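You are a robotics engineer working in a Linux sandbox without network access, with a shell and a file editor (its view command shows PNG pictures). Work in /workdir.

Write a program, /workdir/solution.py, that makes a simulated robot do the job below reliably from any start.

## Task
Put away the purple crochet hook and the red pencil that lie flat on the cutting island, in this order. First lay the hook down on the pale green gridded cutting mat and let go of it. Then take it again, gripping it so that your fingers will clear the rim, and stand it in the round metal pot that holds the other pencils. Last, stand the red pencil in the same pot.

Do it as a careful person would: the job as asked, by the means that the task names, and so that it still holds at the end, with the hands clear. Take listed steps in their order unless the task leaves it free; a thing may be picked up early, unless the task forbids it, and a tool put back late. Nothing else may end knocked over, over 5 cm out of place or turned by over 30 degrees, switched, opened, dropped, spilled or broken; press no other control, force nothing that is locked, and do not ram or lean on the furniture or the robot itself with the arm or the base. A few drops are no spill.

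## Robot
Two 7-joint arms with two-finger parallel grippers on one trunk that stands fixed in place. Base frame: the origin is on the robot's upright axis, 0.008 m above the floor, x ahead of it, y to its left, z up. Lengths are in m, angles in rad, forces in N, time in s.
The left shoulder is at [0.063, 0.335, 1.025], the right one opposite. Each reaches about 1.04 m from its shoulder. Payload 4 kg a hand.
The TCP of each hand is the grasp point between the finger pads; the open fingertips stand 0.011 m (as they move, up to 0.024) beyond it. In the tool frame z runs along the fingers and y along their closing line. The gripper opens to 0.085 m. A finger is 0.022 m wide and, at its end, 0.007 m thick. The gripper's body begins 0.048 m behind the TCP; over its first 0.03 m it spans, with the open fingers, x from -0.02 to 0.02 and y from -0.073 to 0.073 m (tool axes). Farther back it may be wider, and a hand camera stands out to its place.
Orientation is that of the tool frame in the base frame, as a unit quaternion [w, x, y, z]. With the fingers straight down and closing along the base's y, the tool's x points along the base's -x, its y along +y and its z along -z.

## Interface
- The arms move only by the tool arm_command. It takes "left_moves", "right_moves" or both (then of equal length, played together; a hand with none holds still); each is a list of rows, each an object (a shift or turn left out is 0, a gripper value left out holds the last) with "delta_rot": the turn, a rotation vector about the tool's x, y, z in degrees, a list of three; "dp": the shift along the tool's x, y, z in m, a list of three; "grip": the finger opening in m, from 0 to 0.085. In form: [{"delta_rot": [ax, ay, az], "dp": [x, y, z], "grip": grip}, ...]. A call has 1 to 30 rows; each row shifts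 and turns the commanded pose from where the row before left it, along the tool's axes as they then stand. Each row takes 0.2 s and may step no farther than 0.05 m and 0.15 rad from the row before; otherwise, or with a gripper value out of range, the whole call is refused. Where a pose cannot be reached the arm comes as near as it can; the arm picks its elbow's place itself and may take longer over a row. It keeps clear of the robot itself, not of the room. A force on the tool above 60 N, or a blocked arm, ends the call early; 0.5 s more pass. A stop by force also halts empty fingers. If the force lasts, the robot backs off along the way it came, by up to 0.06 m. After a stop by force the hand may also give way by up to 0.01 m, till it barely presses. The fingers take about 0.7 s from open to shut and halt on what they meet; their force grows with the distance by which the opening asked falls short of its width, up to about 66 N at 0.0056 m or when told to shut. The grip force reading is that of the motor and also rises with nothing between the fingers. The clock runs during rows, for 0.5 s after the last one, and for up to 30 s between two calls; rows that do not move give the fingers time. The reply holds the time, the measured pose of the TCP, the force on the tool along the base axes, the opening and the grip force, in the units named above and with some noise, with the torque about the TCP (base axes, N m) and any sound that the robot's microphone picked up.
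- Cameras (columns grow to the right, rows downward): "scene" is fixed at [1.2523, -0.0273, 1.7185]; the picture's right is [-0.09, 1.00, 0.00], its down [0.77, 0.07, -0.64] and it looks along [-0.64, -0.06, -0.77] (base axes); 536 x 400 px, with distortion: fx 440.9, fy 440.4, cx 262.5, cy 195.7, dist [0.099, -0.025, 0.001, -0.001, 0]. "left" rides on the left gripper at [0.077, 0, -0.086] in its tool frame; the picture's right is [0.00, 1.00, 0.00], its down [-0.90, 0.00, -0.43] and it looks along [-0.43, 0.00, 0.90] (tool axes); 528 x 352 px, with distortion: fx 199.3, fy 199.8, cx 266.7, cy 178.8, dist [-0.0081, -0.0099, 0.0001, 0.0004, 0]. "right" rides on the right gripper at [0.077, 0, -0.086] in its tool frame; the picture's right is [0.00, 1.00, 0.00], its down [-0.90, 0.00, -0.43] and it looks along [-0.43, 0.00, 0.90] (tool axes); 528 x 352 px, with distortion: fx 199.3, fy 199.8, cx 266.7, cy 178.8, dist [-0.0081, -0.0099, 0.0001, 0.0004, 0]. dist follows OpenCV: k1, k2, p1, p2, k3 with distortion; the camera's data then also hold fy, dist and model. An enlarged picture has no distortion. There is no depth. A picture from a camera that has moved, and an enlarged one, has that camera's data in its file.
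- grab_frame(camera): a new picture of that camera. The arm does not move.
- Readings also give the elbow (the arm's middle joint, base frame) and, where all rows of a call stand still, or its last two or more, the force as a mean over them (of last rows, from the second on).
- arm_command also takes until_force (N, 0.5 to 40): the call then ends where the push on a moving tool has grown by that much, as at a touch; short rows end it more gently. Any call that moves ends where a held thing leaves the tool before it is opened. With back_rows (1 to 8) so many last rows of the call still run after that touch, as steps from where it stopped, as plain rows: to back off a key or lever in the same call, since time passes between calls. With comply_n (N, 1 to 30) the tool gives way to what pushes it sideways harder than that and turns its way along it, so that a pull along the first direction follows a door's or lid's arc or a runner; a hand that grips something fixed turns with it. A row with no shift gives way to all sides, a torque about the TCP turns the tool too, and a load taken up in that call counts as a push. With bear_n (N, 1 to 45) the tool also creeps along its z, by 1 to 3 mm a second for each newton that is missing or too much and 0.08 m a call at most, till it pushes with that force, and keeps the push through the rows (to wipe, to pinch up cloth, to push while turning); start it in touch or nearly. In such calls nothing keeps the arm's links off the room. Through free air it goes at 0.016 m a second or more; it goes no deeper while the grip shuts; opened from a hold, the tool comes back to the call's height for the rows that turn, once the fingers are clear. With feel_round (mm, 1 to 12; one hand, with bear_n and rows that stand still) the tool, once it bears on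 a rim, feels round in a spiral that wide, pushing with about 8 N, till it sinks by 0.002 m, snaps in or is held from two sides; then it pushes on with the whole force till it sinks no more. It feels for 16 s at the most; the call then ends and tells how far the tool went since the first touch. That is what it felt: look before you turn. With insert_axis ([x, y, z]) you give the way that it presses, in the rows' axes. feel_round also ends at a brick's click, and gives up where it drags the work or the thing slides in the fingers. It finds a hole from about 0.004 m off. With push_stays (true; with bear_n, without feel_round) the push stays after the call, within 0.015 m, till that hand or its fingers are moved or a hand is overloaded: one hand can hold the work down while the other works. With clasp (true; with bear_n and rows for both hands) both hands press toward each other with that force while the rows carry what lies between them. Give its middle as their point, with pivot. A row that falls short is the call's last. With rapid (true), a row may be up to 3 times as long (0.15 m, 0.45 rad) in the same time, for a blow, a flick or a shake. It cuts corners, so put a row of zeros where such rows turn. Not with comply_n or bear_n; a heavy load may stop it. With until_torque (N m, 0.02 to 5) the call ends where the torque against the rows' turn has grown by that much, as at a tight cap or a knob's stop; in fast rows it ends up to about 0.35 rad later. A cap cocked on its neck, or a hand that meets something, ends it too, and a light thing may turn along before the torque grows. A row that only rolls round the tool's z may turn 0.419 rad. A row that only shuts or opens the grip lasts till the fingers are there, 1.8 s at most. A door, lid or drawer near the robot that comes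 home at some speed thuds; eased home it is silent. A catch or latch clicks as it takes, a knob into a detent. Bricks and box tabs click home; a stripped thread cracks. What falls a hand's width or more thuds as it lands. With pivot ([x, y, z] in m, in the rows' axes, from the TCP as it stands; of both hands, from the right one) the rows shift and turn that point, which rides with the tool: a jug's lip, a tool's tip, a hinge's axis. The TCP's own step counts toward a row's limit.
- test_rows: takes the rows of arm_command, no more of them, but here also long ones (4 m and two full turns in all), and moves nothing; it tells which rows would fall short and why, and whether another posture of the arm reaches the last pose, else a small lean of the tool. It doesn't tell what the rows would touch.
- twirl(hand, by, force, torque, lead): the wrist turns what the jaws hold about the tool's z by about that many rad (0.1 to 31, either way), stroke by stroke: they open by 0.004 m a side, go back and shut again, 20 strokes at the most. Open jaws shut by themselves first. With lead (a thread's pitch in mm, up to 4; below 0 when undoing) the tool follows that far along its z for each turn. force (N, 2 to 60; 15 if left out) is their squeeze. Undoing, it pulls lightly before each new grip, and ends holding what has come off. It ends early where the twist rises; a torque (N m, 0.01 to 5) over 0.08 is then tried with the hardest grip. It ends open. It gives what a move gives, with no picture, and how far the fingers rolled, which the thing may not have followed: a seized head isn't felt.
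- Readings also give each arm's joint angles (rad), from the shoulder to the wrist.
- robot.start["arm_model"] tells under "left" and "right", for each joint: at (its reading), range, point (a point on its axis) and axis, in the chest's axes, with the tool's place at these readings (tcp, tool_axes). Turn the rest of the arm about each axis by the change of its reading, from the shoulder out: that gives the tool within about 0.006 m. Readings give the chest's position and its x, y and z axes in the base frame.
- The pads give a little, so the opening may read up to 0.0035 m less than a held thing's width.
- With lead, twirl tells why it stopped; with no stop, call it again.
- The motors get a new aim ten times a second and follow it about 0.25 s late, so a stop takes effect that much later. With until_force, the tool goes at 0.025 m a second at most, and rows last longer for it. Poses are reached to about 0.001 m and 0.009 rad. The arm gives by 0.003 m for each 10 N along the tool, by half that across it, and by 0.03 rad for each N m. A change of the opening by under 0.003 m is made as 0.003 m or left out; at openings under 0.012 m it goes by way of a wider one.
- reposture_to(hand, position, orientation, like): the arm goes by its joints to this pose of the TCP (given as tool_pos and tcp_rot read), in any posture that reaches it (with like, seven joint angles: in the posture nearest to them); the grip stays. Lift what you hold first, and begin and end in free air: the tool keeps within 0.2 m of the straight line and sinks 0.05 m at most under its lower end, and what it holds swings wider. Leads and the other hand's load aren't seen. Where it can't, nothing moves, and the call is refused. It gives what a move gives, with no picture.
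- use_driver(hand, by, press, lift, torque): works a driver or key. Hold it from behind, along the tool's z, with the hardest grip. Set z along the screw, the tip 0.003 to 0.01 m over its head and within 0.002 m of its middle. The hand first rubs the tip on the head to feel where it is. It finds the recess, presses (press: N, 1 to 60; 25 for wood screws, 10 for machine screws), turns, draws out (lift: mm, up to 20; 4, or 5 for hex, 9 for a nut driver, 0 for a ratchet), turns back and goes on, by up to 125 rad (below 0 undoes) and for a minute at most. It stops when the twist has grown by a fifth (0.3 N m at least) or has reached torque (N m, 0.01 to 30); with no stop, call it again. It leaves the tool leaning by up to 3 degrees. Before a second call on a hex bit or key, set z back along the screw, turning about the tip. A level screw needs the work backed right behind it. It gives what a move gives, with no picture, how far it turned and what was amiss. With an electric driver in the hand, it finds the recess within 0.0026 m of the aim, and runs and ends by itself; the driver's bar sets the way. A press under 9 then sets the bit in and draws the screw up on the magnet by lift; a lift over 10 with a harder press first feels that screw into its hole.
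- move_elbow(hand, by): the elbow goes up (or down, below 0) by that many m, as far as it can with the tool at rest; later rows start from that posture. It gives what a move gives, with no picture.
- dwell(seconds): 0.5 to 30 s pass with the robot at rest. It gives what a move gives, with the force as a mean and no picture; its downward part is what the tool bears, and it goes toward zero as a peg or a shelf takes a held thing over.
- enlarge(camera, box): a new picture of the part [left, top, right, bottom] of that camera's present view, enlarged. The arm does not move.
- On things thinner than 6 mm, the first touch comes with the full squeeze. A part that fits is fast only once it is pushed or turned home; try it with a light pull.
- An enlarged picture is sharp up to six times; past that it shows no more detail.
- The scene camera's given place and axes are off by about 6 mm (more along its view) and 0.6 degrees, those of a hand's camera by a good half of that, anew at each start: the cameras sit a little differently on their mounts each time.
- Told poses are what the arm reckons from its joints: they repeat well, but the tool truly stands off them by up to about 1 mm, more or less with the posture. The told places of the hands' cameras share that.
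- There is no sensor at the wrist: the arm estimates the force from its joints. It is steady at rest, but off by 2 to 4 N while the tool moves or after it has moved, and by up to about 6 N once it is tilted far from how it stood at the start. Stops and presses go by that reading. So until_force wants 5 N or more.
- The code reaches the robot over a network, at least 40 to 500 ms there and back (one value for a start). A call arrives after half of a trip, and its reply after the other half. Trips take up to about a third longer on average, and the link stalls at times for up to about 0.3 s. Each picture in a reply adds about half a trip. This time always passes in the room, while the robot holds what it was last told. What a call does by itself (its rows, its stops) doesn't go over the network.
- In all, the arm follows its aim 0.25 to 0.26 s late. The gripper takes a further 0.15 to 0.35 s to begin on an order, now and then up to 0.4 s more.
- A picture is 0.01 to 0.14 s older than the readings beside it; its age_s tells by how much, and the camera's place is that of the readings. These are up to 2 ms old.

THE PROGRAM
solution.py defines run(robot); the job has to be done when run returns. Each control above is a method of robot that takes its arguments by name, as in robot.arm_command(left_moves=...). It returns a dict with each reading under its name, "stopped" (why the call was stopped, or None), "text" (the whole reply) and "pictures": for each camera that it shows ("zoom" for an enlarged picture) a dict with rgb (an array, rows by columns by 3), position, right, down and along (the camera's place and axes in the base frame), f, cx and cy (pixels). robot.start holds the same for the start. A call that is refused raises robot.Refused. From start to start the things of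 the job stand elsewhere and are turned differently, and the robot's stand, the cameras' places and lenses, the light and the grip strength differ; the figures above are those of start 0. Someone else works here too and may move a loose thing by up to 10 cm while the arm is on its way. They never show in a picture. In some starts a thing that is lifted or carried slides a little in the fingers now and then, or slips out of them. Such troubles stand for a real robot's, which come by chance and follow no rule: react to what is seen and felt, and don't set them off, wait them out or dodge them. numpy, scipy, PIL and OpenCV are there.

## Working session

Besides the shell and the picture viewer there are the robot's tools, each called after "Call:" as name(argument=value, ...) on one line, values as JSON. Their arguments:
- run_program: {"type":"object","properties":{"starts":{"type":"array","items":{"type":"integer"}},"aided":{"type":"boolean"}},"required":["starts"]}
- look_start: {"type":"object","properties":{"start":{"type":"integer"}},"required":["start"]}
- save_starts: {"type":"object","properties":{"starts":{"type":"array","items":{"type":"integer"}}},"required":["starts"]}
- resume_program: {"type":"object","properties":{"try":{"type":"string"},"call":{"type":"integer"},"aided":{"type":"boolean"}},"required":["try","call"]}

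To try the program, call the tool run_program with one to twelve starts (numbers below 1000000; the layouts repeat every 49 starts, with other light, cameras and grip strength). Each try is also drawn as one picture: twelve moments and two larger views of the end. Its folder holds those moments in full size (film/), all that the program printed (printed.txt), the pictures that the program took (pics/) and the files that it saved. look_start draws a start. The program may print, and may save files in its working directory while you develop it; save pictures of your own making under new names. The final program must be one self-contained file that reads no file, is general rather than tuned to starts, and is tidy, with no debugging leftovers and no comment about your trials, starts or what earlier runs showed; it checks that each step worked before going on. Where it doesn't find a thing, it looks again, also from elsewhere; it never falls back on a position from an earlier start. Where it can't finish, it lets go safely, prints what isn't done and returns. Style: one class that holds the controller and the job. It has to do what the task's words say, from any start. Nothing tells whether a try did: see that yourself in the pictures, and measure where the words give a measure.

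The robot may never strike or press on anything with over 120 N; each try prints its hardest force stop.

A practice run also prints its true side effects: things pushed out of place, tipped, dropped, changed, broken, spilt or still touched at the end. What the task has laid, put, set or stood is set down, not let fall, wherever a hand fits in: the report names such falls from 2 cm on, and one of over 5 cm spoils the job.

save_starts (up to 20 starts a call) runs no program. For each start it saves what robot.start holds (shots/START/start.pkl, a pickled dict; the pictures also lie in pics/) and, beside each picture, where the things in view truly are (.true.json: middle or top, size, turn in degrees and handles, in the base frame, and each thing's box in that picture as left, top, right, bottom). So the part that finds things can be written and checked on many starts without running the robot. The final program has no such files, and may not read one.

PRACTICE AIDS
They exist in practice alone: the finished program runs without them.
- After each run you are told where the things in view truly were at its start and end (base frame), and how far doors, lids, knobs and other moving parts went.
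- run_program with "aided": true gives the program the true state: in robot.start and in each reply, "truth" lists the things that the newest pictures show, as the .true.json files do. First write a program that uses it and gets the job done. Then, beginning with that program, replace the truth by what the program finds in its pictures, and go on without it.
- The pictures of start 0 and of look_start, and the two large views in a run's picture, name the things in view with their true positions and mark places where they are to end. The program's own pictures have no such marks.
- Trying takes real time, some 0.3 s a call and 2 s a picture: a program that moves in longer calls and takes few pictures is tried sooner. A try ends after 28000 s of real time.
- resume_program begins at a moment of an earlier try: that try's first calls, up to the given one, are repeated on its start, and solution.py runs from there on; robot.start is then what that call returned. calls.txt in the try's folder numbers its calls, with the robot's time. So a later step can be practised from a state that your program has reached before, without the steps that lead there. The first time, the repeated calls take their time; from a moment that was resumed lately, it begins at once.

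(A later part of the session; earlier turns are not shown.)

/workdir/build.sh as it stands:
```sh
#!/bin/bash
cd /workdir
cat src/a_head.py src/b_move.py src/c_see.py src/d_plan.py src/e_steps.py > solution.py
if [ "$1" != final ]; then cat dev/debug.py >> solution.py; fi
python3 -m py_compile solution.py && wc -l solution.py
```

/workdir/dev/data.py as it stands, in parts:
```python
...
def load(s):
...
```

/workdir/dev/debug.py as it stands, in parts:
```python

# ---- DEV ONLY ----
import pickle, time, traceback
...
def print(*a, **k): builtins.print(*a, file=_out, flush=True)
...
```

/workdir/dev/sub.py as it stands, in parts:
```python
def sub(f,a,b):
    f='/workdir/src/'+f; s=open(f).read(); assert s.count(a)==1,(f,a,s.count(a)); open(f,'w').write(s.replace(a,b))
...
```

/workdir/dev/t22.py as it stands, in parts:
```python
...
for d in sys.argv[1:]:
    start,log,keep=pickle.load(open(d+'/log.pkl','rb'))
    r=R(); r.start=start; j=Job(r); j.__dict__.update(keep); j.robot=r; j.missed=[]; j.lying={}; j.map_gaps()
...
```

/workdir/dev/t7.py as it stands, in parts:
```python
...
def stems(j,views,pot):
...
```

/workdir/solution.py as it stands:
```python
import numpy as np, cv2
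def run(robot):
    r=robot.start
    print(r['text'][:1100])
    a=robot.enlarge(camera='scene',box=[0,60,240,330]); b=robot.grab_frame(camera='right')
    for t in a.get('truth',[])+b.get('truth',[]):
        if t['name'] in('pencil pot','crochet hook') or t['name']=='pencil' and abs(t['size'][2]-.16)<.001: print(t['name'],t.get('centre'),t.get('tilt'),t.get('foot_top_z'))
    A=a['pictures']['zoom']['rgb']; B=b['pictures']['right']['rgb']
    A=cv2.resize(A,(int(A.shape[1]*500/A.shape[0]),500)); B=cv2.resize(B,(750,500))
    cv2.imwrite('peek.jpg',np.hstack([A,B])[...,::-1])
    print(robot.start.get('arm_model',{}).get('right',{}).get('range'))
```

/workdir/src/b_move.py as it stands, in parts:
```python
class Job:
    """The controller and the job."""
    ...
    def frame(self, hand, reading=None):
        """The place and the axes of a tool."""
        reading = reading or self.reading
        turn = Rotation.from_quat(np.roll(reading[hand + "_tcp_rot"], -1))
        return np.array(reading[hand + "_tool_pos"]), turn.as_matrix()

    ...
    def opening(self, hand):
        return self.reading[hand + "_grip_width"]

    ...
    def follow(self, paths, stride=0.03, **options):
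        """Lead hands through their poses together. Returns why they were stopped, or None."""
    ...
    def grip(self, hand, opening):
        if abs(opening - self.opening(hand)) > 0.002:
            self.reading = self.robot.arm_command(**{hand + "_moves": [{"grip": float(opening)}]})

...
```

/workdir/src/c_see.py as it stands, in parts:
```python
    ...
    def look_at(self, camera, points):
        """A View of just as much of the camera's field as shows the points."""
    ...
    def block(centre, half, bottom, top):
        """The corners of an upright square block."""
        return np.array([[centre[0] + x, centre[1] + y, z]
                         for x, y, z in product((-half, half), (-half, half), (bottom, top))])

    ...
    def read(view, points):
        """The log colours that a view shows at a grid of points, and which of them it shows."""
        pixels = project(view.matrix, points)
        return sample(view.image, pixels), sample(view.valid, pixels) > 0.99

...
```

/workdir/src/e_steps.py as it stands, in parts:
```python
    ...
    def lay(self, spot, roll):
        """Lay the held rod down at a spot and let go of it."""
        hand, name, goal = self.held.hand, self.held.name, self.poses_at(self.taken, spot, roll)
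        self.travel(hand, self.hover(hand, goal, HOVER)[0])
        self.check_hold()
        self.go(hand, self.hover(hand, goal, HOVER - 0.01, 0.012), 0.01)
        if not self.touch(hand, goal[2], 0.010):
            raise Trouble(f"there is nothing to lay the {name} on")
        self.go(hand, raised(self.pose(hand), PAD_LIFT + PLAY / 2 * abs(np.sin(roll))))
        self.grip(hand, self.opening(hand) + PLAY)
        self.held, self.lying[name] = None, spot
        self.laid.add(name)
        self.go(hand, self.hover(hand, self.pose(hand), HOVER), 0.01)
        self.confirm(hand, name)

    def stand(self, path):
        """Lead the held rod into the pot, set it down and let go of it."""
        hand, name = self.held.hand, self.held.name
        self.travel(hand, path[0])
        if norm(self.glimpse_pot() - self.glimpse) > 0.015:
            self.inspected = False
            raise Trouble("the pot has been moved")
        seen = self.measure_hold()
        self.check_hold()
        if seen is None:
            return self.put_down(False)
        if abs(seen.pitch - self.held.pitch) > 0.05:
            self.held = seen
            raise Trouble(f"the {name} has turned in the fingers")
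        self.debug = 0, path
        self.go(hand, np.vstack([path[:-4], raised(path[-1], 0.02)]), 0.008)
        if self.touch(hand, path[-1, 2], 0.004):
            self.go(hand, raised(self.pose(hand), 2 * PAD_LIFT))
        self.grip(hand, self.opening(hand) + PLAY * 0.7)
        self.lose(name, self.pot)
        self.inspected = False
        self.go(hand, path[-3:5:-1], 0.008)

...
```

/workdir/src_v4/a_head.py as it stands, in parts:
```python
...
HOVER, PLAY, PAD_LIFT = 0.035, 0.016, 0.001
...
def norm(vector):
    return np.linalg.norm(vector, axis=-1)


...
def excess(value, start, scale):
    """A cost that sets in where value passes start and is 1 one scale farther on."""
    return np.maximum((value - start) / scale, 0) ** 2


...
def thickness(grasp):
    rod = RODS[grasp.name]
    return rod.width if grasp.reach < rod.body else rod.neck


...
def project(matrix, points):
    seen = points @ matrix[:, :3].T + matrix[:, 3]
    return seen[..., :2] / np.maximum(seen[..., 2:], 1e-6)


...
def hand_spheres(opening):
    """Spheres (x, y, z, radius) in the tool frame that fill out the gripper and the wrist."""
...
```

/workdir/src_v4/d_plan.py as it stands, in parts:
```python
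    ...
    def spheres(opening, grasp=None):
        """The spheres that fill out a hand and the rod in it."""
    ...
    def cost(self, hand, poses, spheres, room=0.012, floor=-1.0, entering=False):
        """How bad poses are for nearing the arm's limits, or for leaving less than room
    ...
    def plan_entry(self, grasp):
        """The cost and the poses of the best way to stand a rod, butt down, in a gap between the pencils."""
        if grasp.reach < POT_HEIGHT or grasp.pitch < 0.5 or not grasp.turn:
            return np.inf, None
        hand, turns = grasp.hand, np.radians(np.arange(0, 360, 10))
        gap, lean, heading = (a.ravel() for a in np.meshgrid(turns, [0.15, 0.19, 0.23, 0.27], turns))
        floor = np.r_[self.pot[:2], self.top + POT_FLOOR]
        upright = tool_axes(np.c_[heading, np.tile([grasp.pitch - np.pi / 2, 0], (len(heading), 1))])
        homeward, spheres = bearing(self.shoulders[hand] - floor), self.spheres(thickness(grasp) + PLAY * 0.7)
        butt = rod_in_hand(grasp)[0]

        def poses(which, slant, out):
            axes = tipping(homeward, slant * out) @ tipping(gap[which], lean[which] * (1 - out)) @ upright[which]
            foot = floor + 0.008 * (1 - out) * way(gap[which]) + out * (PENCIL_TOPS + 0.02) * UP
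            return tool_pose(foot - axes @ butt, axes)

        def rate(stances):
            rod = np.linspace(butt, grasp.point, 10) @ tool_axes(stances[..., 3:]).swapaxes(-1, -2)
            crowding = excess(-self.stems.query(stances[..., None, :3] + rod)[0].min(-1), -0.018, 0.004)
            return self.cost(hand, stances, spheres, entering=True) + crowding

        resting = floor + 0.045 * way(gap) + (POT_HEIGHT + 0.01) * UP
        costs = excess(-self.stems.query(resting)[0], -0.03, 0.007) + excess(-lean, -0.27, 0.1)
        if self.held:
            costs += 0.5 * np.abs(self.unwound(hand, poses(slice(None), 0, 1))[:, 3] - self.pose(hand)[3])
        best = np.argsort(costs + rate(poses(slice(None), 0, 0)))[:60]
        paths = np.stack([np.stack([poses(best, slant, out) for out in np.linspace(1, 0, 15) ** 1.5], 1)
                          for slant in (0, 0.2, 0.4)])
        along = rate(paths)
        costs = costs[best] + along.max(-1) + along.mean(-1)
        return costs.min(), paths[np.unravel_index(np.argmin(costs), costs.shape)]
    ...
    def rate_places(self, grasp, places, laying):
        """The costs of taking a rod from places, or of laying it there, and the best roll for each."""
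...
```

```bash
cd /workdir && ./build.sh && cat > dev/replay.py <<'E'
import pickle, numpy as np
class Stop(BaseException): pass
class Refused(Exception): pass
class Fake:
    def __init__(s, start, log, n): s.start, s.log, s.n, s.i, s.Refused = start, log, n, 0, Refused
    def __getattr__(s, name):
        def call(**k):
            if s.i >= s.n: raise Stop
            e = s.log[s.i]; assert e[0] == name, (s.i, e[0], name); s.i += 1
            return e[2]
        return call
def replay(d, n):
    g = {}; exec(open(d + '/solution.py').read().split('# ---- DEV ONLY')[0], g)
    start, log, keep = pickle.load(open(d + '/log.pkl', 'rb'))
    j = g['Job'](Fake(start, log, n))
    try: j.run()
    except Stop: pass
    np.set_printoptions(precision=3, suppress=True, linewidth=200)
    return g, j, log
E
cat > dev/t23.py <<'E'
import sys; sys.path.insert(0,'dev')
from replay import *
g,j,log=replay('runs/022_start71',234); globals().update(g)
print(j.held, j.pot)
for s in j.stems.data.reshape(-1,80,3): print((s[0]-j.pot)*1000,(s[-1]-j.pot)*1000)
for t in log[232][2]['truth']:
    if t['name'] in('pencil','crochet hook'): print(t['name'],(t['centre']-j.pot)*1000,t['size'],t['foot_top_z'][1]-j.top)
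c,p=j.plan_entry(j.held); print(c); print(p[[0,7,10,12,14]])
sp=j.spheres(thickness(j.held)+PLAY*.7); print(j.cost('right',p,sp,entering=True))
costs, rolls = j.rate_places(j.taken, j.spots, True); print((costs+j.outlook).min())
pickle.dump((j.stems.data,p),open('/tmp/s.pkl','wb'))
E
time python3 dev/t23.py
```

```text
1359 solution.py
the hook is not where it was expected
the hook has slipped out
stopped in row 4 (right hand): the held thing left the tool; the commanded pose is now the measured one
the pencil has turned in the fingers
Grasp(hand='right', name='pencil', point=array([-0.009,  0.   ,  0.022]), reach=0.141, turn=3.141592653589793, pitch=np.float64(1.2686646259971646)) [ 0.703 -0.215  0.925]
[14.107 19.416  0.129] [ 30.765  42.344 181.069]
[-4.99  23.476  0.129] [-10.882  51.196 187.609]
[-22.406   8.601   0.129] [-44.284  16.999 150.549]
[-20.785 -12.      0.129] [-43.912 -25.353 159.269]
[ 15.587 -18.25    0.129] [ 35.054 -41.043 174.529]
[ 18.25  -15.587   0.129] [ 38.556 -32.93  172.349]
[ 0.    -5.     4.129] [ 15.882 -47.903 142.776]
crochet hook [  6.    -23.     76.465] [0.012, 0.146, 0.011] 0.14846541774906896
pencil [-28.     17.    301.465] [0.009, 0.008, 0.16] 0.36746541774906905
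pencil [-32.    -19.     87.465] [0.009, 0.008, 0.168] 0.1714654177490691
pencil [-8.    39.    95.465] [0.009, 0.008, 0.184] 0.1874654177490691
pencil [ 18.    -32.     90.465] [0.009, 0.008, 0.176] 0.176465417749069
pencil [-34.     13.     83.465] [0.009, 0.008, 0.16] 0.1634654177490691
pencil [24.    33.    91.465] [0.009, 0.008, 0.176] 0.1794654177490691
pencil [ 33.    -17.     86.465] [0.009, 0.008, 0.168] 0.1694654177490691
12.540331717146442
[[ 0.635 -0.239  1.287  4.148 -0.568 -0.302]
 [ 0.653 -0.207  1.158  4.173 -0.336 -0.272]
 [ 0.659 -0.197  1.116  4.188 -0.263 -0.262]
 [ 0.661 -0.192  1.095  4.196 -0.227 -0.256]
 [ 0.663 -0.189  1.084  4.201 -0.208 -0.253]]
[0.454 0.467 0.479 0.49  0.499 0.508 0.515 0.522 0.528 0.533 0.756 7.189 7.926 5.784 4.737]
18.026020502166002
real	0m49.946s
user	0m52.619s
sys	0m3.696s
```

View /workdir/runs/023_start71/peek.jpg

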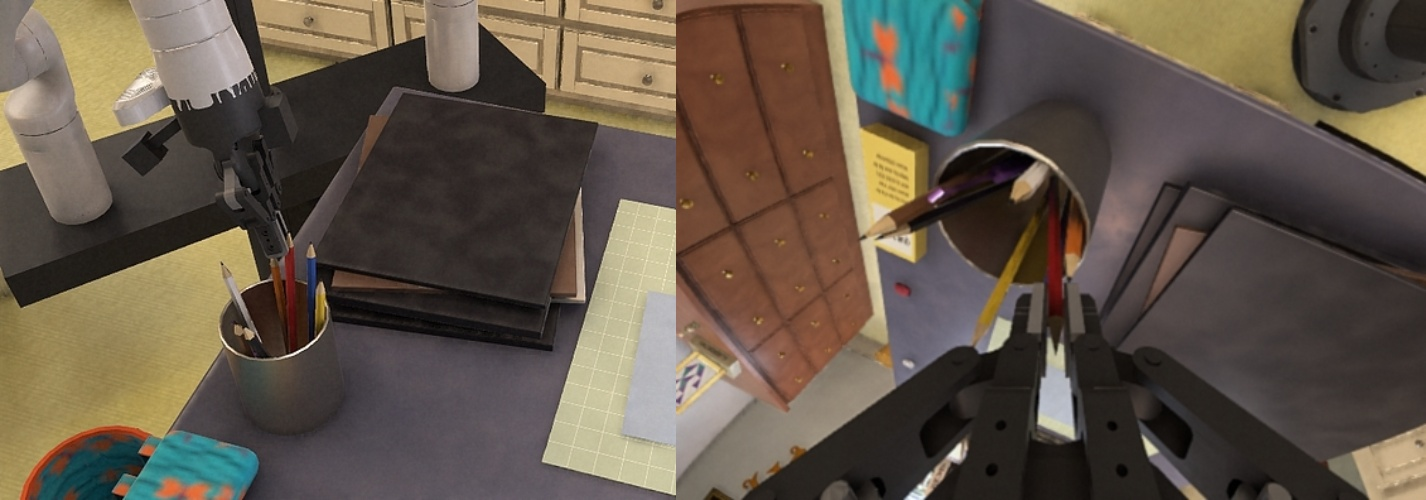

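```bash
cd /workdir && cat > dev/skid.py <<'E'
import pickle,numpy as np,glob,sys,os
for d in sys.argv[1:]:
    if not os.path.exists(d+'/log.pkl'): continue
    start,log,keep=pickle.load(open(d+'/log.pkl','rb'))
    pot=None
    for i,(n,k,r,tag) in enumerate(log):
        for t in r.get('truth',[]):
            if t['name']=='pencil pot' and 'centre' in t: pot=np.array(t['centre'])
        if tag=='/stand/touch' and i+1<len(log) and log[i+1][3]!=tag:
            h=min(('left','right'),key=lambda h:r[h+'_tool_pos'][2]); name='pencil' if r[h+'_grip_width']>.007 else 'crochet hook'
            o=[];last=None;tcp=np.array(r[h+'_tool_pos'])
            white=[np.array(t['centre']) for l in log[:40] for t in l[2].get('truth',[]) if t['name']=='pencil' and abs(t['size'][2]-.16)<.001 and t['tilt']<20][-1]
            for m in range(i,min(i+18,len(log))):
                c=[t for t in log[m][2].get('truth',[]) if t['name']==name and (name!='pencil' or abs(t['size'][2]-.16)<.001 and np.linalg.norm(t['centre']-white)>.006)]
                if c and 'clock' in log[m][2]:
                    t=c[0]; e=(t['centre']-pot)*1000; span=t['foot_top_z'][1]-t['foot_top_z'][0]
                    s='%s(%.0f,%.0f)r%.0f f%.0f t%d s%.0f'%('H' if log[m][2][h+'_grip_width']<.012 else '',e[0],e[1],np.hypot(*e[:2]),1000*(t['foot_top_z'][0]-pot[2]+.056),t['tilt'],1000*span)
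                    if s!=last: o.append(s)
                    last=s
            print(d[5:],name[0],' > '.join(o))
E
python3 dev/skid.py runs/021_* runs/022_* | cut -c1-200; grep -h FINAL runs/01[46]*/dbg.txt | awk '{print $2,$(NF-1)}' | sort | uniq -c | tr '\n' ' '
```

```text
021_start18 c H(-7,17)r18 f0 t99 s146 > (-13,27)r30 f0 t107 s143
021_start18 p H(-16,-26)r31 f0 t16 s157 > (-15,-27)r31 f0 t16 s157 > (-17,-26)r31 f0 t16 s157
021_start21 c H(-13,-17)r21 f0 t86 s146 > H(-12,-16)r20 f2 t86 s146 > H(-13,-17)r21 f2 t86 s146 > (-18,-19)r26 f0 t90 s145 > (-21,-22)r30 f0 t90 s143
021_start21 p H(19,-8)r21 f0 t9 s159 > H(18,-7)r19 f0 t9 s160 > (30,0)r30 f0 t17 s155
021_start22 c H(-6,-20)r21 f0 t97 s147 > H(-7,-20)r21 f2 t97 s146 > (-8,-30)r31 f0 t106 s144
021_start29 c H(-12,-15)r19 f0 t99 s146 > H(-13,-16)r21 f2 t99 s146 > (-18,-24)r30 f0 t108 s143
021_start29 p H(-24,21)r32 f0 t16 s156 > H(-24,21)r32 f0 t16 s157 > H(-23,22)r32 f1 t16 s156 > (-24,22)r33 f0 t16 s157
021_start51 c H(-8,23)r24 f0 t86 s146 > H(-9,23)r25 f0 t86 s146 > (-13,24)r27 f0 t90 s145 > (-15,28)r32 f0 t90 s143
021_start51 p H(-21,-19)r28 f-1 t16 s158 > (-24,-19)r31 f-1 t17 s157
021_start68 c H(-9,-17)r19 f0 t82 s146 > H(-9,-17)r19 f0 t82 s147 > (-16,-28)r32 f0 t73 s143
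021_start68 p H(-10,20)r22 f0 t8 s160 > H(-10,19)r21 f1 t8 s160 > (-16,20)r26 f0 t24 s149 > (1,10)r10 f0 t37 s132
021_start71 c H(3,-24)r24 f0 t77 s146 > H(3,-24)r24 f2 t77 s145 > (5,-23)r24 f0 t78 s146
022_start120 c H(0,-22)r22 f0 t85 s147 > H(1,-22)r22 f2 t85 s147 > (3,-21)r21 f0 t86 s147 > (4,-15)r16 f0 t90 s147 > (3,-15)r15 f0 t90 s147
022_start49 c H(-14,15)r21 f0 t98 s146 > H(-14,15)r21 f2 t98 s146 > (-19,23)r30 f0 t107 s143
022_start49 p H(18,-2)r18 f0 t9 s159 > H(18,-2)r18 f0 t10 s159 > (31,0)r31 f0 t19 s154
022_start50 c H(-14,-16)r21 f0 t82 s146 > H(-14,-17)r22 f2 t81 s146 > (-15,-19)r24 f0 t80 s146
022_start50 p H(16,-14)r21 f0 t8 s160 > H(15,-14)r21 f0 t8 s160 > (29,-13)r32 f0 t17 s156
022_start52 c H(-14,-16)r21 f0 t79 s145 > H(-14,-15)r21 f2 t79 s145 > (-7,-14)r16 f0 t60 s131
022_start52 p H(26,-11)r28 f0 t16 s156 > (30,-9)r31 f-1 t18 s156
022_start53 c H(-13,17)r21 f-0 t98 s146 > (-19,25)r31 f-0 t106 s143
022_start53 p H(-10,-17)r20 f-0 t9 s159 > (-1,-5)r5 f-0 t37 s132
022_start54 c H(15,-10)r18 f-0 t81 s145 > H(15,-10)r18 f2 t81 s145 > (19,-9)r21 f-0 t64 s136 > (16,-6)r17 f-0 t61 s132
022_start54 p H(-16,-15)r22 f-0 t9 s159 > (-26,-18)r32 f-0 t16 s156
022_start55 c H(19,-15)r24 f0 t82 s147 > H(19,-15)r24 f2 t82 s147 > (19,-18)r26 f0 t81 s146
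022_start55 p H(-25,-8)r26 f0 t14 s158 > (-30,-9)r31 f0 t17 s156
022_start56 c H(10,-16)r19 f-0 t81 s147 > H(10,-16)r19 f3 t81 s146 > (12,-28)r30 f-0 t73 s143
022_start56 p H(-12,21)r24 f-0 t9 s160 > (-17,27)r32 f-0 t15 s158
022_start57 c H(-11,-17)r20 f0 t82 s146 > (-13,-20)r24 f0 t79 s145
022_start57 p H(18,-10)r21 f2 t8 s160 > (32,-9)r33 f-1 t17 s157
022_start58 c H(-14,16)r21 f-0 t99 s146 > H(-14,16)r21 f2 t98 s146 > (-20,23)r30 f-0 t107 s143
022_start58 p H(-8,-28)r29 f-0 t16 s157 > H(-7,-29)r30 f2 t16 s157 > H(-9,-28)r29 f1 t16 s157 > (-8,-31)r32 f-0 t17 s156 > (-13,-28)r31 f-0 t16 s157
022_start59 c H(-2,-20)r20 f0 t82 s146 > H(-2,-20)r20 f2 t82 s146 > (-1,-32)r32 f0 t74 s143
022_start59 p H(-16,19)r25 f-1 t11 s160 > H(-17,19)r25 f-1 t11 s160 > (-20,20)r28 f-1 t13 s159 > (-26,19)r32 f-1 t16 s157
022_start71 c H(2,-24)r24 f0 t77 s146 > H(2,-24)r24 f3 t77 s145 > (5,-23)r24 f0 t78 s145
      2 hook 0.132       1 hook 0.14       2 hook 0.141       5 hook 0.142      45 hook 0.143      14 hook 0.144       2 hook 0.145       2 hook 0.146       1 pencil 0.155       7 pencil 0.156      10 pencil 0.157       3 pencil 0.158 
```

```bash
cd /workdir && cat dev/t22.py; sed -n '/def rim_scores/,/def likeness/p' src/c_see.py
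```

```text
import pickle,sys,glob,os,numpy as np
exec(''.join(open('src/'+f).read() for f in ('a_head.py','b_move.py','c_see.py','d_plan.py','e_steps.py')))
np.set_printoptions(precision=2,suppress=True,linewidth=200)
class R: pass
for d in sys.argv[1:]:
    start,log,keep=pickle.load(open(d+'/log.pkl','rb'))
    r=R(); r.start=start; j=Job(r); j.__dict__.update(keep); j.robot=r; j.missed=[]; j.lying={}; j.map_gaps()
    pts=j.stems.data.reshape(-1,80,3)
    print(d,len(pts))
    for name,n in (('hook',6),('pencil',7)):
        own=pts[6:]; hook=[p for p in own if abs(norm(p[-1]-p[0])-.146)<.001]
        j.stems=cKDTree(np.vstack(list(pts[:6])+hook[:n-6]))
        res=sorted([(*j.plan_entry(g),g) for g in j.grasps(name)],key=lambda x:x[0])[:2]
        for c,p,g in res:
            sp=j.spheres(thickness(g)+PLAY*.7); ax=tool_axes(p[:,3:]); C=p[:,None,:3]+sp[:,:3]@ax.transpose(0,2,1)
            rim=(np.hypot(norm(C[...,:2]-j.pot[:2])-POT_RADIUS,np.maximum(C[...,2]-j.top-POT_HEIGHT,0))-sp[:,3]).min()
            st=(j.stems.query(C)[0]-.0045-sp[:,3]).min(); up=ax[-1]@rod_in_hand(g)[1]
            print('   %s %s p%d cost %.1f rim %.1f stems %.1f lean %.2f gap-head %d'%(name,g.hand,round(np.degrees(g.pitch)),c,rim*1000,st*1000,np.arccos(up[2]),np.degrees(wrap(bearing(up)-p[-1,3]))))
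    def rim_scores(self, views, corner, shape, step):
        """For each place of a grid, how much of a ring like the pot's rim the views show round it."""
        reach = int(POT_RADIUS / step) + 4
        rows, columns = np.mgrid[-reach:reach + 1, -reach:reach + 1] * step
        ring = np.exp(-((np.hypot(rows, columns) - POT_RADIUS + 0.001) / 0.002) ** 2)
        ring /= ring.sum()
        twice = 2 * np.arctan2(columns, rows)
        grid = self.level_grid(corner, shape, step, self.top + POT_HEIGHT)
        total, weight = 0, 0.3
        for view in views:
            image, valid = self.read(view, grid)
            valid = ndimage.binary_erosion(valid, iterations=3).astype(float)
            dx, dy = np.gradient(cv2.GaussianBlur(image.mean(2), (0, 0), 0.8) / step)
            strength = valid / (dx ** 2 + dy ** 2 + 30 ** 2)
            total = total + (cv2.filter2D((dx ** 2 - dy ** 2) * strength, -1, ring * np.cos(twice))
                             + cv2.filter2D(2 * dx * dy * strength, -1, ring * np.sin(twice)))
            weight = weight + cv2.filter2D(valid, -1, ring)
        return total / weight

    def find_pot(self, views, near=None):
        """The middle of the pot's foot, or None."""
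        if near is None:
            corner, shape, step = MAP_CORNER, tuple(2 * n for n in MAP_SHAPE), CELL / 2
        else:
            corner, shape, step = near[:2] - 0.18, (360, 360), 0.001
        scores = self.rim_scores(views, corner, shape, step)
        best = np.unravel_index(np.argmax(scores), shape)
        self.debug = scores[best], np.max(np.where(np.hypot(*(np.indices(shape) - np.array(best)[:, None, None])) * step > 0.012, scores, 0))
        return np.r_[corner + np.array(best) * step, self.top] if scores[best] > 0.38 else None

    def find_pencils(self, views):
        """The feet and the tops of the pencils in the pot, found by their sharpened wooden ends."""
        turns, radii = np.radians(np.arange(0, 360, 1.5)), np.arange(0.038, 0.068, 0.0015)
        heights = np.arange(POT_HEIGHT + 0.016, PENCIL_TOPS, 0.002)
        grid = self.pot + (way(turns)[:, None] * radii[:, None])[:, :, None] + heights[:, None] * UP
        blobs, colours = [], []
        for view in views:
            pixels = project(view.matrix, grid)
            millimetre = norm(pixels - np.roll(pixels, 1, 0)).mean() / (1000 * radii.mean() * turns[1])
            image = cv2.GaussianBlur(view.image, (0, 0), 0.5 * millimetre)
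            over = image - np.median(image, (0, 1))
            warmth = over[..., 0] - over[..., 2]
            wood = np.clip(np.minimum.reduce([warmth / 0.3, (1.1 - warmth) / 0.3, over[..., 1] / 0.4]), 0, 1)
            blob = cv2.GaussianBlur(wood, (0, 0), 1.5 * millimetre) - cv2.GaussianBlur(wood, (0, 0), 7 * millimetre)
            pixels = pixels.reshape(len(turns), -1, 2)
            blobs.append(sample(blob, pixels))
            colours.append(sample(cv2.GaussianBlur(image, (0, 0), millimetre), pixels))
        scores = (np.mean(blobs, 0) - np.std(blobs, 0) - 0.5 * norm(np.std(colours, 0))).reshape(grid.shape[:3])
        peaks = scores == ndimage.maximum_filter(scores, (7, 15, 40), mode=("wrap", "nearest", "nearest"))
        cones = grid[peaks & (scores > 0.15)]
        feet = self.pot + 0.024 * way(bearing(cones - self.pot))
        return list(zip(feet, feet + 1.09 * (cones - feet)))

    def find_standing(self, name, views):
        """The foot and the top of a rod that stands in the pot, leaning on its rim; or None."""
        rod, steps = RODS[name], np.arange(-0.045, 0.046, 0.005)
        feet = np.array([(x, y, POT_FLOOR) for x, y in product(steps, steps) if np.hypot(x, y) < 0.047])
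        rims = (POT_RADIUS - 0.003 - rod.width / 2) * way(np.radians(np.arange(0, 360, 3))) + POT_HEIGHT * UP
        upward = rims[:, None] - feet
        upward /= norm(upward)[..., None]
        along = np.linspace(0.02, rod.length - 0.02, 16)
        points = self.pot + feet[:, None] + along[:, None] * upward[:, :, None]
        scores = []
        for view in views:
            tint = self.tint(cv2.GaussianBlur(view.image, (0, 0), 1.5))
            like = np.clip(self.likeness(name, tint - np.median(tint, (0, 1))) / 0.7, 0, 1)
            seen = sample(like, project(view.matrix, points).reshape(len(rims), -1, 2))
            seen = seen.reshape(points.shape[:3])
            scores.append([seen[..., along < rod.body].mean(-1), seen[..., rod.length - along < rod.body].mean(-1)])
        scores = np.mean(scores, 0).max(0)
        best = np.unravel_index(np.argmax(scores), scores.shape)
        self.debug = scores[best]
        foot = self.pot + feet[best[1]]
        return (foot, foot + rod.length * upward[best]) if scores[best] > 0.45 else None

    @staticmethod
    def likeness(name, tint):
```

```bash
cd /workdir && sed -i 's/key=lambda x:x\[0\])\[:2\]/key=lambda x:x[0])[:1]/; s/    print(d,len(pts))/    print(d[9:],len(pts),end=" ")/' dev/t22.py && sed -i 's/np.degrees(wrap(bearing(up)-p\[-1,3\]))))/np.degrees(wrap(bearing(up)-p[-1,3]))),end="\\n" if n==7 else "")/' dev/t22.py && echo OLD && ls -d runs/022_start{120,49,50,52,53,55,56,57,59} | xargs -P4 -n1 python3 dev/t22.py; python3 - <<'E'
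import sys; sys.path.insert(0,'dev')
from sub import sub
sub('d_plan.py','[0.15, 0.19, 0.23, 0.27]','[0.14, 0.18, 0.22, 0.26]')
sub('d_plan.py','floor + 0.008 * (1 - out)','floor + 0.012 * (1 - out)')
sub('d_plan.py','excess(-lean, -0.27, 0.1)','excess(-lean, -0.26, 0.04)')
sub('c_see.py','1.09 * (cones - feet)','1.16 * (cones - feet)')
E
sed -i 's/    pts=j.stems.data.reshape(-1,80,3)/    pts=j.stems.data.reshape(-1,80,3).copy(); pts[:6]=pts[:6,:1]+(pts[:6]-pts[:6,:1])*float(os.environ.get("K",1))/' dev/t22.py; echo NEW; export K=1.064; ls -d runs/022_start{120,49,50,52,53,55,56,57,59} | xargs -P4 -n1 python3 dev/t22.py
```

```text
OLD
start120 9    hook right p50 cost 3.3 rim 21.1 stems 7.9 lean 0.15 gap-head 160   pencil right p30 cost 11.0 rim 19.3 stems 4.8 lean 0.15 gap-head 150
start49 9    hook left p60 cost 3.7 rim 21.6 stems 8.3 lean 0.15 gap-head -160   pencil left p60 cost 5.6 rim 25.9 stems 9.3 lean 0.15 gap-head -160
start50 9    hook left p60 cost 3.3 rim 24.7 stems 8.3 lean 0.15 gap-head -180   pencil right p40 cost 7.5 rim 28.0 stems 6.8 lean 0.15 gap-head -180
start52 9    hook left p60 cost 2.7 rim 24.7 stems 8.6 lean 0.15 gap-head -180   pencil right p60 cost 4.8 rim 10.3 stems 6.8 lean 0.27 gap-head 48
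start53 9    hook left p60 cost 2.6 rim 17.5 stems 8.4 lean 0.19 gap-head -160   pencil left p50 cost 3.4 rim 25.3 stems 10.5 lean 0.15 gap-head -160
start55 9    hook right p40 cost 2.4 rim 17.9 stems 7.7 lean 0.19 gap-head 170   pencil left p50 cost 3.4 rim 26.9 stems 9.2 lean 0.15 gap-head 170
start56 9    hook right p60 cost 1.6 rim 20.5 stems 10.2 lean 0.19 gap-head 180   pencil right p60 cost 5.0 rim 25.9 stems 9.3 lean 0.15 gap-head 160
start57 9    hook left p50 cost 2.2 rim 24.3 stems 9.6 lean 0.15 gap-head -180   pencil right p40 cost 10.7 rim 26.2 stems 8.5 lean 0.15 gap-head 170
start59 9    hook left p60 cost 3.0 rim 21.6 stems 9.6 lean 0.15 gap-head -160   pencil left p60 cost 3.0 rim 22.2 stems 7.9 lean 0.19 gap-head -160
NEW
start120 9    hook right p60 cost 5.3 rim 9.0 stems 4.8 lean 0.26 gap-head 150   pencil right p50 cost 10.8 rim 7.1 stems 1.7 lean 0.26 gap-head 9
start49 9    hook left p60 cost 6.6 rim 6.6 stems 4.4 lean 0.26 gap-head 59   pencil left p60 cost 5.9 rim 12.5 stems 13.1 lean 0.26 gap-head 59
start50 9    hook right p60 cost 7.1 rim 6.6 stems 3.6 lean 0.26 gap-head -59   pencil right p60 cost 6.0 rim 12.5 stems 11.8 lean 0.26 gap-head 59
start52 9    hook right p60 cost 7.1 rim 6.6 stems 3.1 lean 0.26 gap-head -59   pencil right p60 cost 2.8 rim 11.0 stems 6.4 lean 0.26 gap-head 49
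start53 9    hook left p60 cost 7.6 rim 5.7 stems 11.5 lean 0.26 gap-head 49   pencil left p50 cost 7.9 rim 19.0 stems 4.6 lean 0.22 gap-head -170
start55 9    hook left p60 cost 6.3 rim 10.3 stems 5.8 lean 0.22 gap-head -140   pencil right p60 cost 7.0 rim 9.7 stems 3.5 lean 0.26 gap-head 110
start56 9    hook left p60 cost 4.5 rim 9.0 stems 4.8 lean 0.26 gap-head -150   pencil left p60 cost 5.2 rim 10.0 stems 5.5 lean 0.26 gap-head -39
start57 9    hook right p60 cost 7.0 rim 6.6 stems 4.7 lean 0.26 gap-head -59   pencil right p60 cost 5.6 rim 11.0 stems 5.8 lean 0.26 gap-head 49
start59 9    hook left p60 cost 8.5 rim 5.7 stems 7.1 lean 0.26 gap-head 49   pencil left p60 cost 7.8 rim 18.7 stems 3.4 lean 0.22 gap-head -160
```

```bash
cd /workdir && python3 - <<'E'
import sys; sys.path.insert(0,'dev')
from sub import sub
sub('d_plan.py','[0.14, 0.18, 0.22, 0.26]','[0.14, 0.18, 0.22]')
sub('d_plan.py','floor + 0.012 * (1 - out)','floor + 0.015 * (1 - out)')
sub('d_plan.py','excess(-lean, -0.26, 0.04)','excess(-lean, -0.22, 0.065)')
sub('d_plan.py','PLAY * 0.7','PLAY / 2')
sub('e_steps.py','PLAY * 0.7','PLAY / 2')
E
export K=1.064; ls -d runs/022_start{120,49,50,52,53,55,56,57,59} | xargs -P4 -n1 python3 dev/t22.py; python3 - <<'E'
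import json,glob
for f in sorted(glob.glob('/workdir/shots/0/**/*.true.json',recursive=True))[:3]:
    d=json.load(open(f)); d=d if isinstance(d,list) else d.get('things',d)
    for t in d:
        if isinstance(t,dict) and t['name'] in('pencil pot','cutting mat'): print(t)
E
```

```text
start120 9    hook right p60 cost 5.3 rim 11.0 stems 4.7 lean 0.22 gap-head 150   pencil right p60 cost 7.6 rim 10.8 stems 7.4 lean 0.22 gap-head -9
start49 9    hook left p60 cost 8.0 rim 5.9 stems 7.1 lean 0.22 gap-head 39   pencil left p60 cost 3.4 rim 12.5 stems 7.3 lean 0.22 gap-head 49
start50 9    hook right p50 cost 6.3 rim 19.1 stems 3.6 lean 0.14 gap-head 170   pencil right p60 cost 3.5 rim 12.5 stems 5.0 lean 0.22 gap-head 49
start52 9    hook left p50 cost 4.7 rim 20.6 stems 5.9 lean 0.14 gap-head 180   pencil right p60 cost 2.4 rim 12.5 stems 5.9 lean 0.22 gap-head 49
start53 9    hook left p60 cost 6.3 rim 8.1 stems 6.6 lean 0.18 gap-head -120   pencil left p60 cost 4.7 rim 23.4 stems 6.3 lean 0.14 gap-head -160
start55 9    hook right p40 cost 3.0 rim 18.5 stems 8.1 lean 0.14 gap-head 170   pencil left p50 cost 5.5 rim 25.6 stems 5.3 lean 0.14 gap-head 180
start56 9    hook right p60 cost 2.7 rim 21.1 stems 7.8 lean 0.14 gap-head -180   pencil left p60 cost 3.7 rim 11.4 stems 3.8 lean 0.22 gap-head -39
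start57 9    hook left p50 cost 3.4 rim 20.6 stems 6.4 lean 0.14 gap-head 180   pencil right p60 cost 3.1 rim 12.5 stems 4.9 lean 0.22 gap-head 49
start59 9    hook left p60 cost 8.1 rim 6.8 stems 3.4 lean 0.14 gap-head 0   pencil left p60 cost 5.9 rim 17.5 stems 3.1 lean 0.22 gap-head -160
{'name': 'cutting mat', 'top': [0.787, -0.277, 0.925], 'size': [0.38, 0.31], 'yaw': -176.0}
{'name': 'pencil pot', 'top': [0.69, 0.158, 0.926], 'size': [0.074, 0.074], 'yaw': -176.0}
{'name': 'pencil pot', 'centre': [0.69, 0.158, 0.982], 'size': [0.104, 0.104, 0.12], 'yaw': -176.0, 'tilt': 0, 'foot_top_z': [0.922, 1.042], 'box': [254, 249, 305, 313]}
{'name': 'cutting mat', 'top': [0.787, -0.277, 0.925], 'size': [0.38, 0.31], 'yaw': -176.0}
{'name': 'pencil pot', 'top': [0.69, 0.158, 0.926], 'size': [0.074, 0.074], 'yaw': -176.0}
{'name': 'pencil pot', 'centre': [0.69, 0.158, 0.982], 'size': [0.104, 0.104, 0.12], 'yaw': -176.0, 'tilt': 0, 'foot_top_z': [0.922, 1.042], 'box': [410, 251, 528, 336]}
{'name': 'cutting mat', 'top': [0.787, -0.277, 0.925], 'size': [0.38, 0.31], 'yaw': -176.0}
{'name': 'pencil pot', 'top': [0.69, 0.158, 0.926], 'size': [0.074, 0.074], 'yaw': -176.0}
{'name': 'pencil pot', 'centre': [0.69, 0.158, 0.982], 'size': [0.104, 0.104, 0.12], 'yaw': -176.0, 'tilt': 0, 'foot_top_z': [0.922, 1.042], 'box': [350, 181, 415, 257]}
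```

```bash
cd /workdir && grep "choose_grasp\|touch\|!!\|MOVED th\|confirm" runs/022_start120/dbg.txt | head -24 | cut -c1-150; grep "choose_grasp\|touch\|!!\|MOVED th" runs/022_start5[79]/dbg.txt | grep -B2 MOVED | cut -d: -f2- | cut -c1-130; python3 - <<'E'
import pickle,numpy as np
for d,rng,h in (('022_start120',range(64,70),None),('022_start120',range(93,99),None),('022_start57',range(60,65),None)):
  start,log,keep=pickle.load(open('/workdir/runs/%s/log.pkl'%d,'rb'))
  for i in rng:
    n,k,r,tag=log[i-1]
    if 'clock' not in r: continue
    h=min(('left','right'),key=lambda h:r[h+'_tool_pos'][2])
    print(i,k,tag,r[h+'_tool_pos'],r[h+'_contact_force'],r[h+'_grip_width'],(r['stopped'] or '')[:18],[(t['centre'],t['yaw'],t['foot_top_z']) for t in r['truth'] if t['name']=='crochet hook'][:1])
E
```

```text
[34 69] choose_grasp hook left reach 0.014 turn 0 pitch 30 roll 0 [ 1.6 25.3]
[42 86] confirm hook [ 0.8006 -0.0503  0.9293 -0.4442  0.    ] [0.99 0.36] err al 1.3 ac 0.9 z -0.7 an 0.5
[44 92] touch True [ 0.811 -0.055  0.951 -0.444  0.524 -0.002] F[-2.5, -0.3, -1.5] over -0.3
[51 106] touch True [ 0.782  0.318  0.957 -1.784  0.529 -0.352] F[-2.7, -0.4, -0.5] over 3.8
[55 110] confirm hook [ 0.7969  0.3261  0.933  -1.7958  0.    ] [0.98 0.77] err al 1.8 ac 1.1 z -0.0 an 0.1
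[55 110] choose_grasp hook right reach 0.135 turn 180 pitch 50 roll 0 [4.5 4.1]
[62 131] confirm hook [ 0.7959  0.3289  0.933  -1.7984  0.    ] [0.99 0.25] err al -0.7 ac -0.8 z -0.0 an -0.0
[65 137] touch True [ 0.763  0.186  0.958  1.343  0.865 -0.001] F[-1.6, 2.7, -0.1] over 6.2
[68 142] !! /pick: the grip missed the hook (np.float64(0.9944444444444445), np.float32(0.2490791))
[84 167] choose_grasp hook right reach 0.135 turn 180 pitch 50 roll 4 [18.8  4.1]
[91 184] confirm hook [ 0.7901  0.3298  0.933  -1.7225  0.    ] [0.99 0.35] err al -0.4 ac -1.0 z -0.0 an 0.3
[94 190] touch True [0.765 0.186 0.958 1.422 0.869 0.065] F[-2.8, 2.8, 3.0] over 5.3
[97 194] !! /pick: the grip missed the hook (np.float64(0.9944444444444445), np.float32(0.34986657))
[112 218] choose_grasp hook left reach 0.135 turn 180 pitch -25 roll 4 [ 7.6 18.6]
[116 231] confirm hook [ 0.7721  0.3297  0.9355 -1.5079  0.    ] [0.61 0.65] err al 0.1 ac -1.4 z 2.5 an -0.4
[118 237] touch True [ 0.779  0.195  0.955  1.632 -0.435  0.072] F[-2.0, 0.3, 3.4] over -2.7
[120 239] MOVED thimble [0.747, 0.292, 0.938] 132.0 -> [0.754, 0.292, 0.938] 133.0 0 /pick
[127 251] touch True [ 0.728  0.217  0.955  0.894 -0.437  0.351] F[-1.5, 0.8, 0.7] over 1.4
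[132 256] confirm hook [ 0.8229  0.3107  0.933  -2.2795  0.    ] [0.61 0.58] err al 2.3 ac -0.1 z -0.0 an 0.4
[132 256] choose_grasp hook right reach 0.135 turn 180 pitch 50 roll 0 [0.2 4.1]
[140 275] !! /pick/confirm: the hook is not where it was expected None
[154 297] choose_grasp hook right reach 0.135 turn 180 pitch 60 roll 0 [0.1 3.6]
[161 315] confirm hook [ 0.9089  0.3648  0.933  -2.2713  0.    ] [0.99 0.31] err al 0.1 ac -0.1 z -0.0 an -0.1
[163 320] touch True [0.812 0.25  0.949 0.871 1.053 0.   ] F[-2.9, 0.1, 2.2] over -1.3
[52 90] choose_grasp hook left reach 0.135 turn 180 pitch 50 roll 0 [0.2 2.1]
[62 114] touch False [ 0.775  0.067  0.951 -1.425  0.871 -0.002] F[-0.4, 1.9, 4.3] over -6.1
[63 116] MOVED thimble [0.978, -0.066, 0.939] -85.0 -> [0.985, -0.065, 0.939] -84.0 0 /pick
--
[107 195] choose_grasp pencil left reach 0.141 turn 180 pitch 40 roll 0 [ 0.5 10.8]
[115 216] touch False [ 0.774  0.069  0.953 -1.408  0.702 -0.004] F[0.5, 0.5, 5.5] over -6.0
[116 218] MOVED thimble [0.984, -0.065, 0.939] -84.0 -> [0.991, -0.065, 0.939] -85.0 0 /pick
--
[143 264] choose_grasp pencil left reach 0.141 turn 180 pitch 60 roll 0 [1.5 2.6]
[153 290] touch True [ 0.698 -0.137  0.947 -1.49   1.057 -0.   ] F[3.4, -0.8, 5.1] over -1.3
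[155 292] MOVED thimble [0.647, -0.252, 0.937] -174.0 -> [0.651, -0.252, 0.937] -174.0 0 /pick
64 {'until_force': 6} /pick/touch [0.762, 0.186, 0.9582] [-1.2, 0.2, 0.7] 0.0219 stopped in row 8 ( [([0.78, 0.257, 0.933], 167.0, [0.927, 0.938])]
65 {'until_force': 6} /pick/touch [0.7628, 0.1859, 0.9585] [-1.6, 2.7, -0.1] 0.0219 stopped in row 5 ( [([0.78, 0.257, 0.933], 167.0, [0.927, 0.938])]
66 {} /pick [0.762, 0.1873, 0.9593] [-0.2, 1.7, 0.0] 0.0219  [([0.78, 0.257, 0.933], 167.0, [0.927, 0.938])]
67 {} /pick [0.7625, 0.187, 0.9591] [-0.8, 1.0, -1.8] 0.0219  [([0.78, 0.257, 0.933], 167.0, [0.927, 0.938])]
68 {} /pick [0.7629, 0.1865, 0.9593] [-0.8, 1.0, -1.7] 0.0  [([0.781, 0.257, 0.933], 167.0, [0.927, 0.938])]
69 {} /recover [0.7629, 0.1865, 0.9593] [-0.6, 1.1, -1.7] 0.016  [([0.78, 0.257, 0.933], 171.0, [0.927, 0.938])]
93 {'until_force': 6} /pick/touch [0.7657, 0.1858, 0.959] [0.7, 3.9, 2.8] 0.0219 stopped in row 7 ( [([0.78, 0.257, 0.933], 171.0, [0.927, 0.938])]
94 {'until_force': 6} /pick/touch [0.7652, 0.1855, 0.9576] [-2.8, 2.8, 3.0] 0.0219 stopped in row 6 ( [([0.78, 0.257, 0.933], 171.0, [0.927, 0.938])]
95 {} /pick [0.7665, 0.1857, 0.9572] [-2.9, 2.6, 0.8] 0.0219  [([0.78, 0.257, 0.933], 171.0, [0.927, 0.938])]
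96 {} /pick [0.7658, 0.1861, 0.9579] [-2.6, 0.4, 0.7] 0.0219  [([0.78, 0.257, 0.933], 171.0, [0.927, 0.938])]
97 {} /pick [0.7653, 0.1855, 0.9584] [-0.4, 0.5, 0.9] 0.0  [([0.781, 0.257, 0.933], 173.0, [0.927, 0.94])]
98 {} /recover [0.7653, 0.1855, 0.9584] [-0.4, 0.7, 0.9] 0.016  [([0.778, 0.257, 0.933], -176.0, [0.927, 0.939])]
61 {} /pick [0.7746, 0.0683, 0.969] [0.9, 2.3, 1.1] 0.0216  [([0.787, -0.007, 0.933], 9.0, [0.928, 0.939])]
62 {'until_force': 6} /pick/touch [0.775, 0.0672, 0.9514] [-0.4, 1.9, 4.3] 0.0216  [([0.787, -0.007, 0.933], 9.0, [0.928, 0.939])]
63 {} /pick [0.774, 0.0663, 0.9515] [-0.4, 1.8, 3.9] 0.006  [([0.784, -0.008, 0.933], 8.0, [0.928, 0.939])]
64 {} /pick [0.7745, 0.0671, 0.9842] [1.4, 0.6, -0.4] 0.006  [([0.784, -0.007, 0.966], 8.0, [0.96, 0.971])]
```

```bash
cd /workdir && python3 - <<'E'
import pickle,numpy as np,cv2
start,log,keep=pickle.load(open('/workdir/runs/022_start120/log.pkl','rb'))
ims=[log[i][2]['pictures']['zoom']['rgb'] for i in (61,79)]
cv2.imwrite('view/a.jpg',np.hstack([cv2.resize(a,(int(a.shape[1]*500/a.shape[0]),500)) for a in ims])[...,::-1])
for t in log[79][2]['truth']: print(t['name'],t.get('centre',t.get('top')),t.get('size'),t.get('yaw'))
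for i in (62,63,64): r=log[i][2]; print(r['right_joint angles'],r['right_elbow'],r['right_moment'],r['right_contact_force'])
E
```

```text
crochet hook [0.78, 0.257, 0.933] [0.012, 0.146, 0.011] 171.0
cutting mat [0.896, 0.218, 0.927] [0.38, 0.31] 132.0
pencil [0.787, -0.217, 0.928] [0.009, 0.008, 0.16] -46.0
thimble [0.747, 0.292, 0.938] [0.02, 0.02, 0.022] 132.0
marking chalk [0.845, 0.36, 0.931] [0.041, 0.038, 0.008] 152.0
cutting mat [0.896, 0.218, 0.926] [0.4, 0.33, 0.003] 132.0
pattern portfolio [0.562, 0.074, 0.968] [0.33, 0.27, 0.008] -46.0
pattern portfolio [0.567, 0.067, 0.96] [0.31, 0.27, 0.008] -34.0
fabric square [0.926, 0.185, 0.928] None None
pattern portfolio [0.57, 0.078, 0.939] [0.3, 0.27, 0.006] -33.0
pattern portfolio [0.565, 0.066, 0.949] [0.37, 0.27, 0.014] -44.0
pattern portfolio [0.575, 0.062, 0.93] [0.36, 0.27, 0.012] -41.0
[0.278, 1.365, -1.365, 0.349, 0.686, 1.059, 0.852] [0.4581, -0.228, 1.1169] [-0.12, -0.12, -0.21] [-1.5, 1.0, -0.2]
[0.284, 1.368, -1.354, 0.339, 0.686, 1.066, 0.857] [0.457, -0.2249, 1.1159] [-0.23, -0.08, -0.2] [-1.2, 0.2, 0.7]
[0.279, 1.367, -1.353, 0.349, 0.681, 1.058, 0.853] [0.4578, -0.227, 1.1159] [-0.32, -0.1, -0.38] [-1.6, 2.7, -0.1]
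```

View /workdir/view/a.jpg

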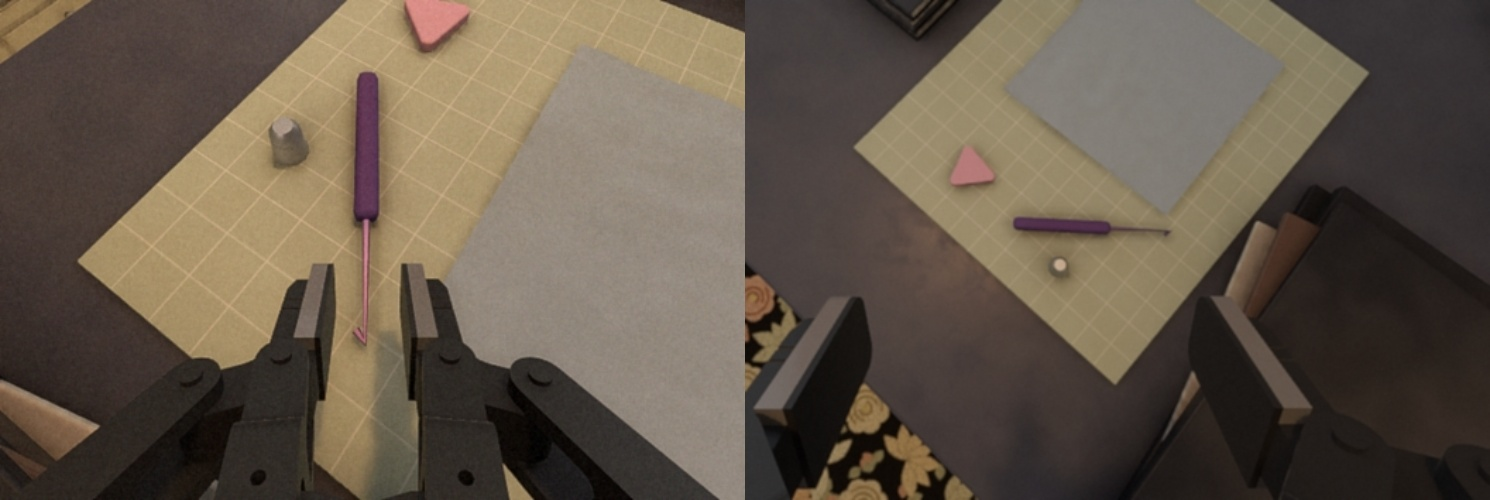

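```bash
cd /workdir && cat src/a_head.py src/b_move.py src/c_see.py src/d_plan.py src/e_steps.py > solution.py && cat >> solution.py <<'E'
def run(robot):
    j=Job(robot); out=[]
    j.follow({'right':np.array([0.35,-0.4,1.25,np.pi,0,0])})
    j.grip('left',0.022)
    for pose in ([0.62,0.0,1.25,np.pi/2,0,-0.6],[0.55,0.0,1.25,np.pi-0.1,-0.6,0]):
        print(j.follow({'left':np.array(pose)}), j.pose('left'))
        tcp,ax=j.frame('left'); sp=hand_spheres(j.opening('left')); C=tcp+sp[:,:3]@ax.T
        v=j.look_at('scene',j.block(tcp-0.1*ax[:,2],0.08,tcp[2]+0.03,tcp[2]+0.14))
        im=np.clip((np.exp(v.image)-8)/255,0,1)**0.5*255; im=cv2.resize(im.astype(np.uint8),None,fx=1.6,fy=1.6)
        for x in np.arange(-0.08,0.101,0.02):
            for z in np.arange(-0.2,0.021,0.02):
                q=[x,0,z] if not out else [-0.055,x,z]
                p=project(v.matrix,tcp+ax@np.array(q))*1.6
                cv2.circle(im,tuple(int(a) for a in p),2,(255,0,0) if abs(x)<1e-6 or abs(z+0.1)<1e-6 else (0,255,0),-1)
        out.append(cv2.resize(im,(int(im.shape[1]*600/im.shape[0]),600)))
    cv2.imwrite('hand.jpg',np.hstack(out)[...,::-1])
E
```

```text
(no output)
```

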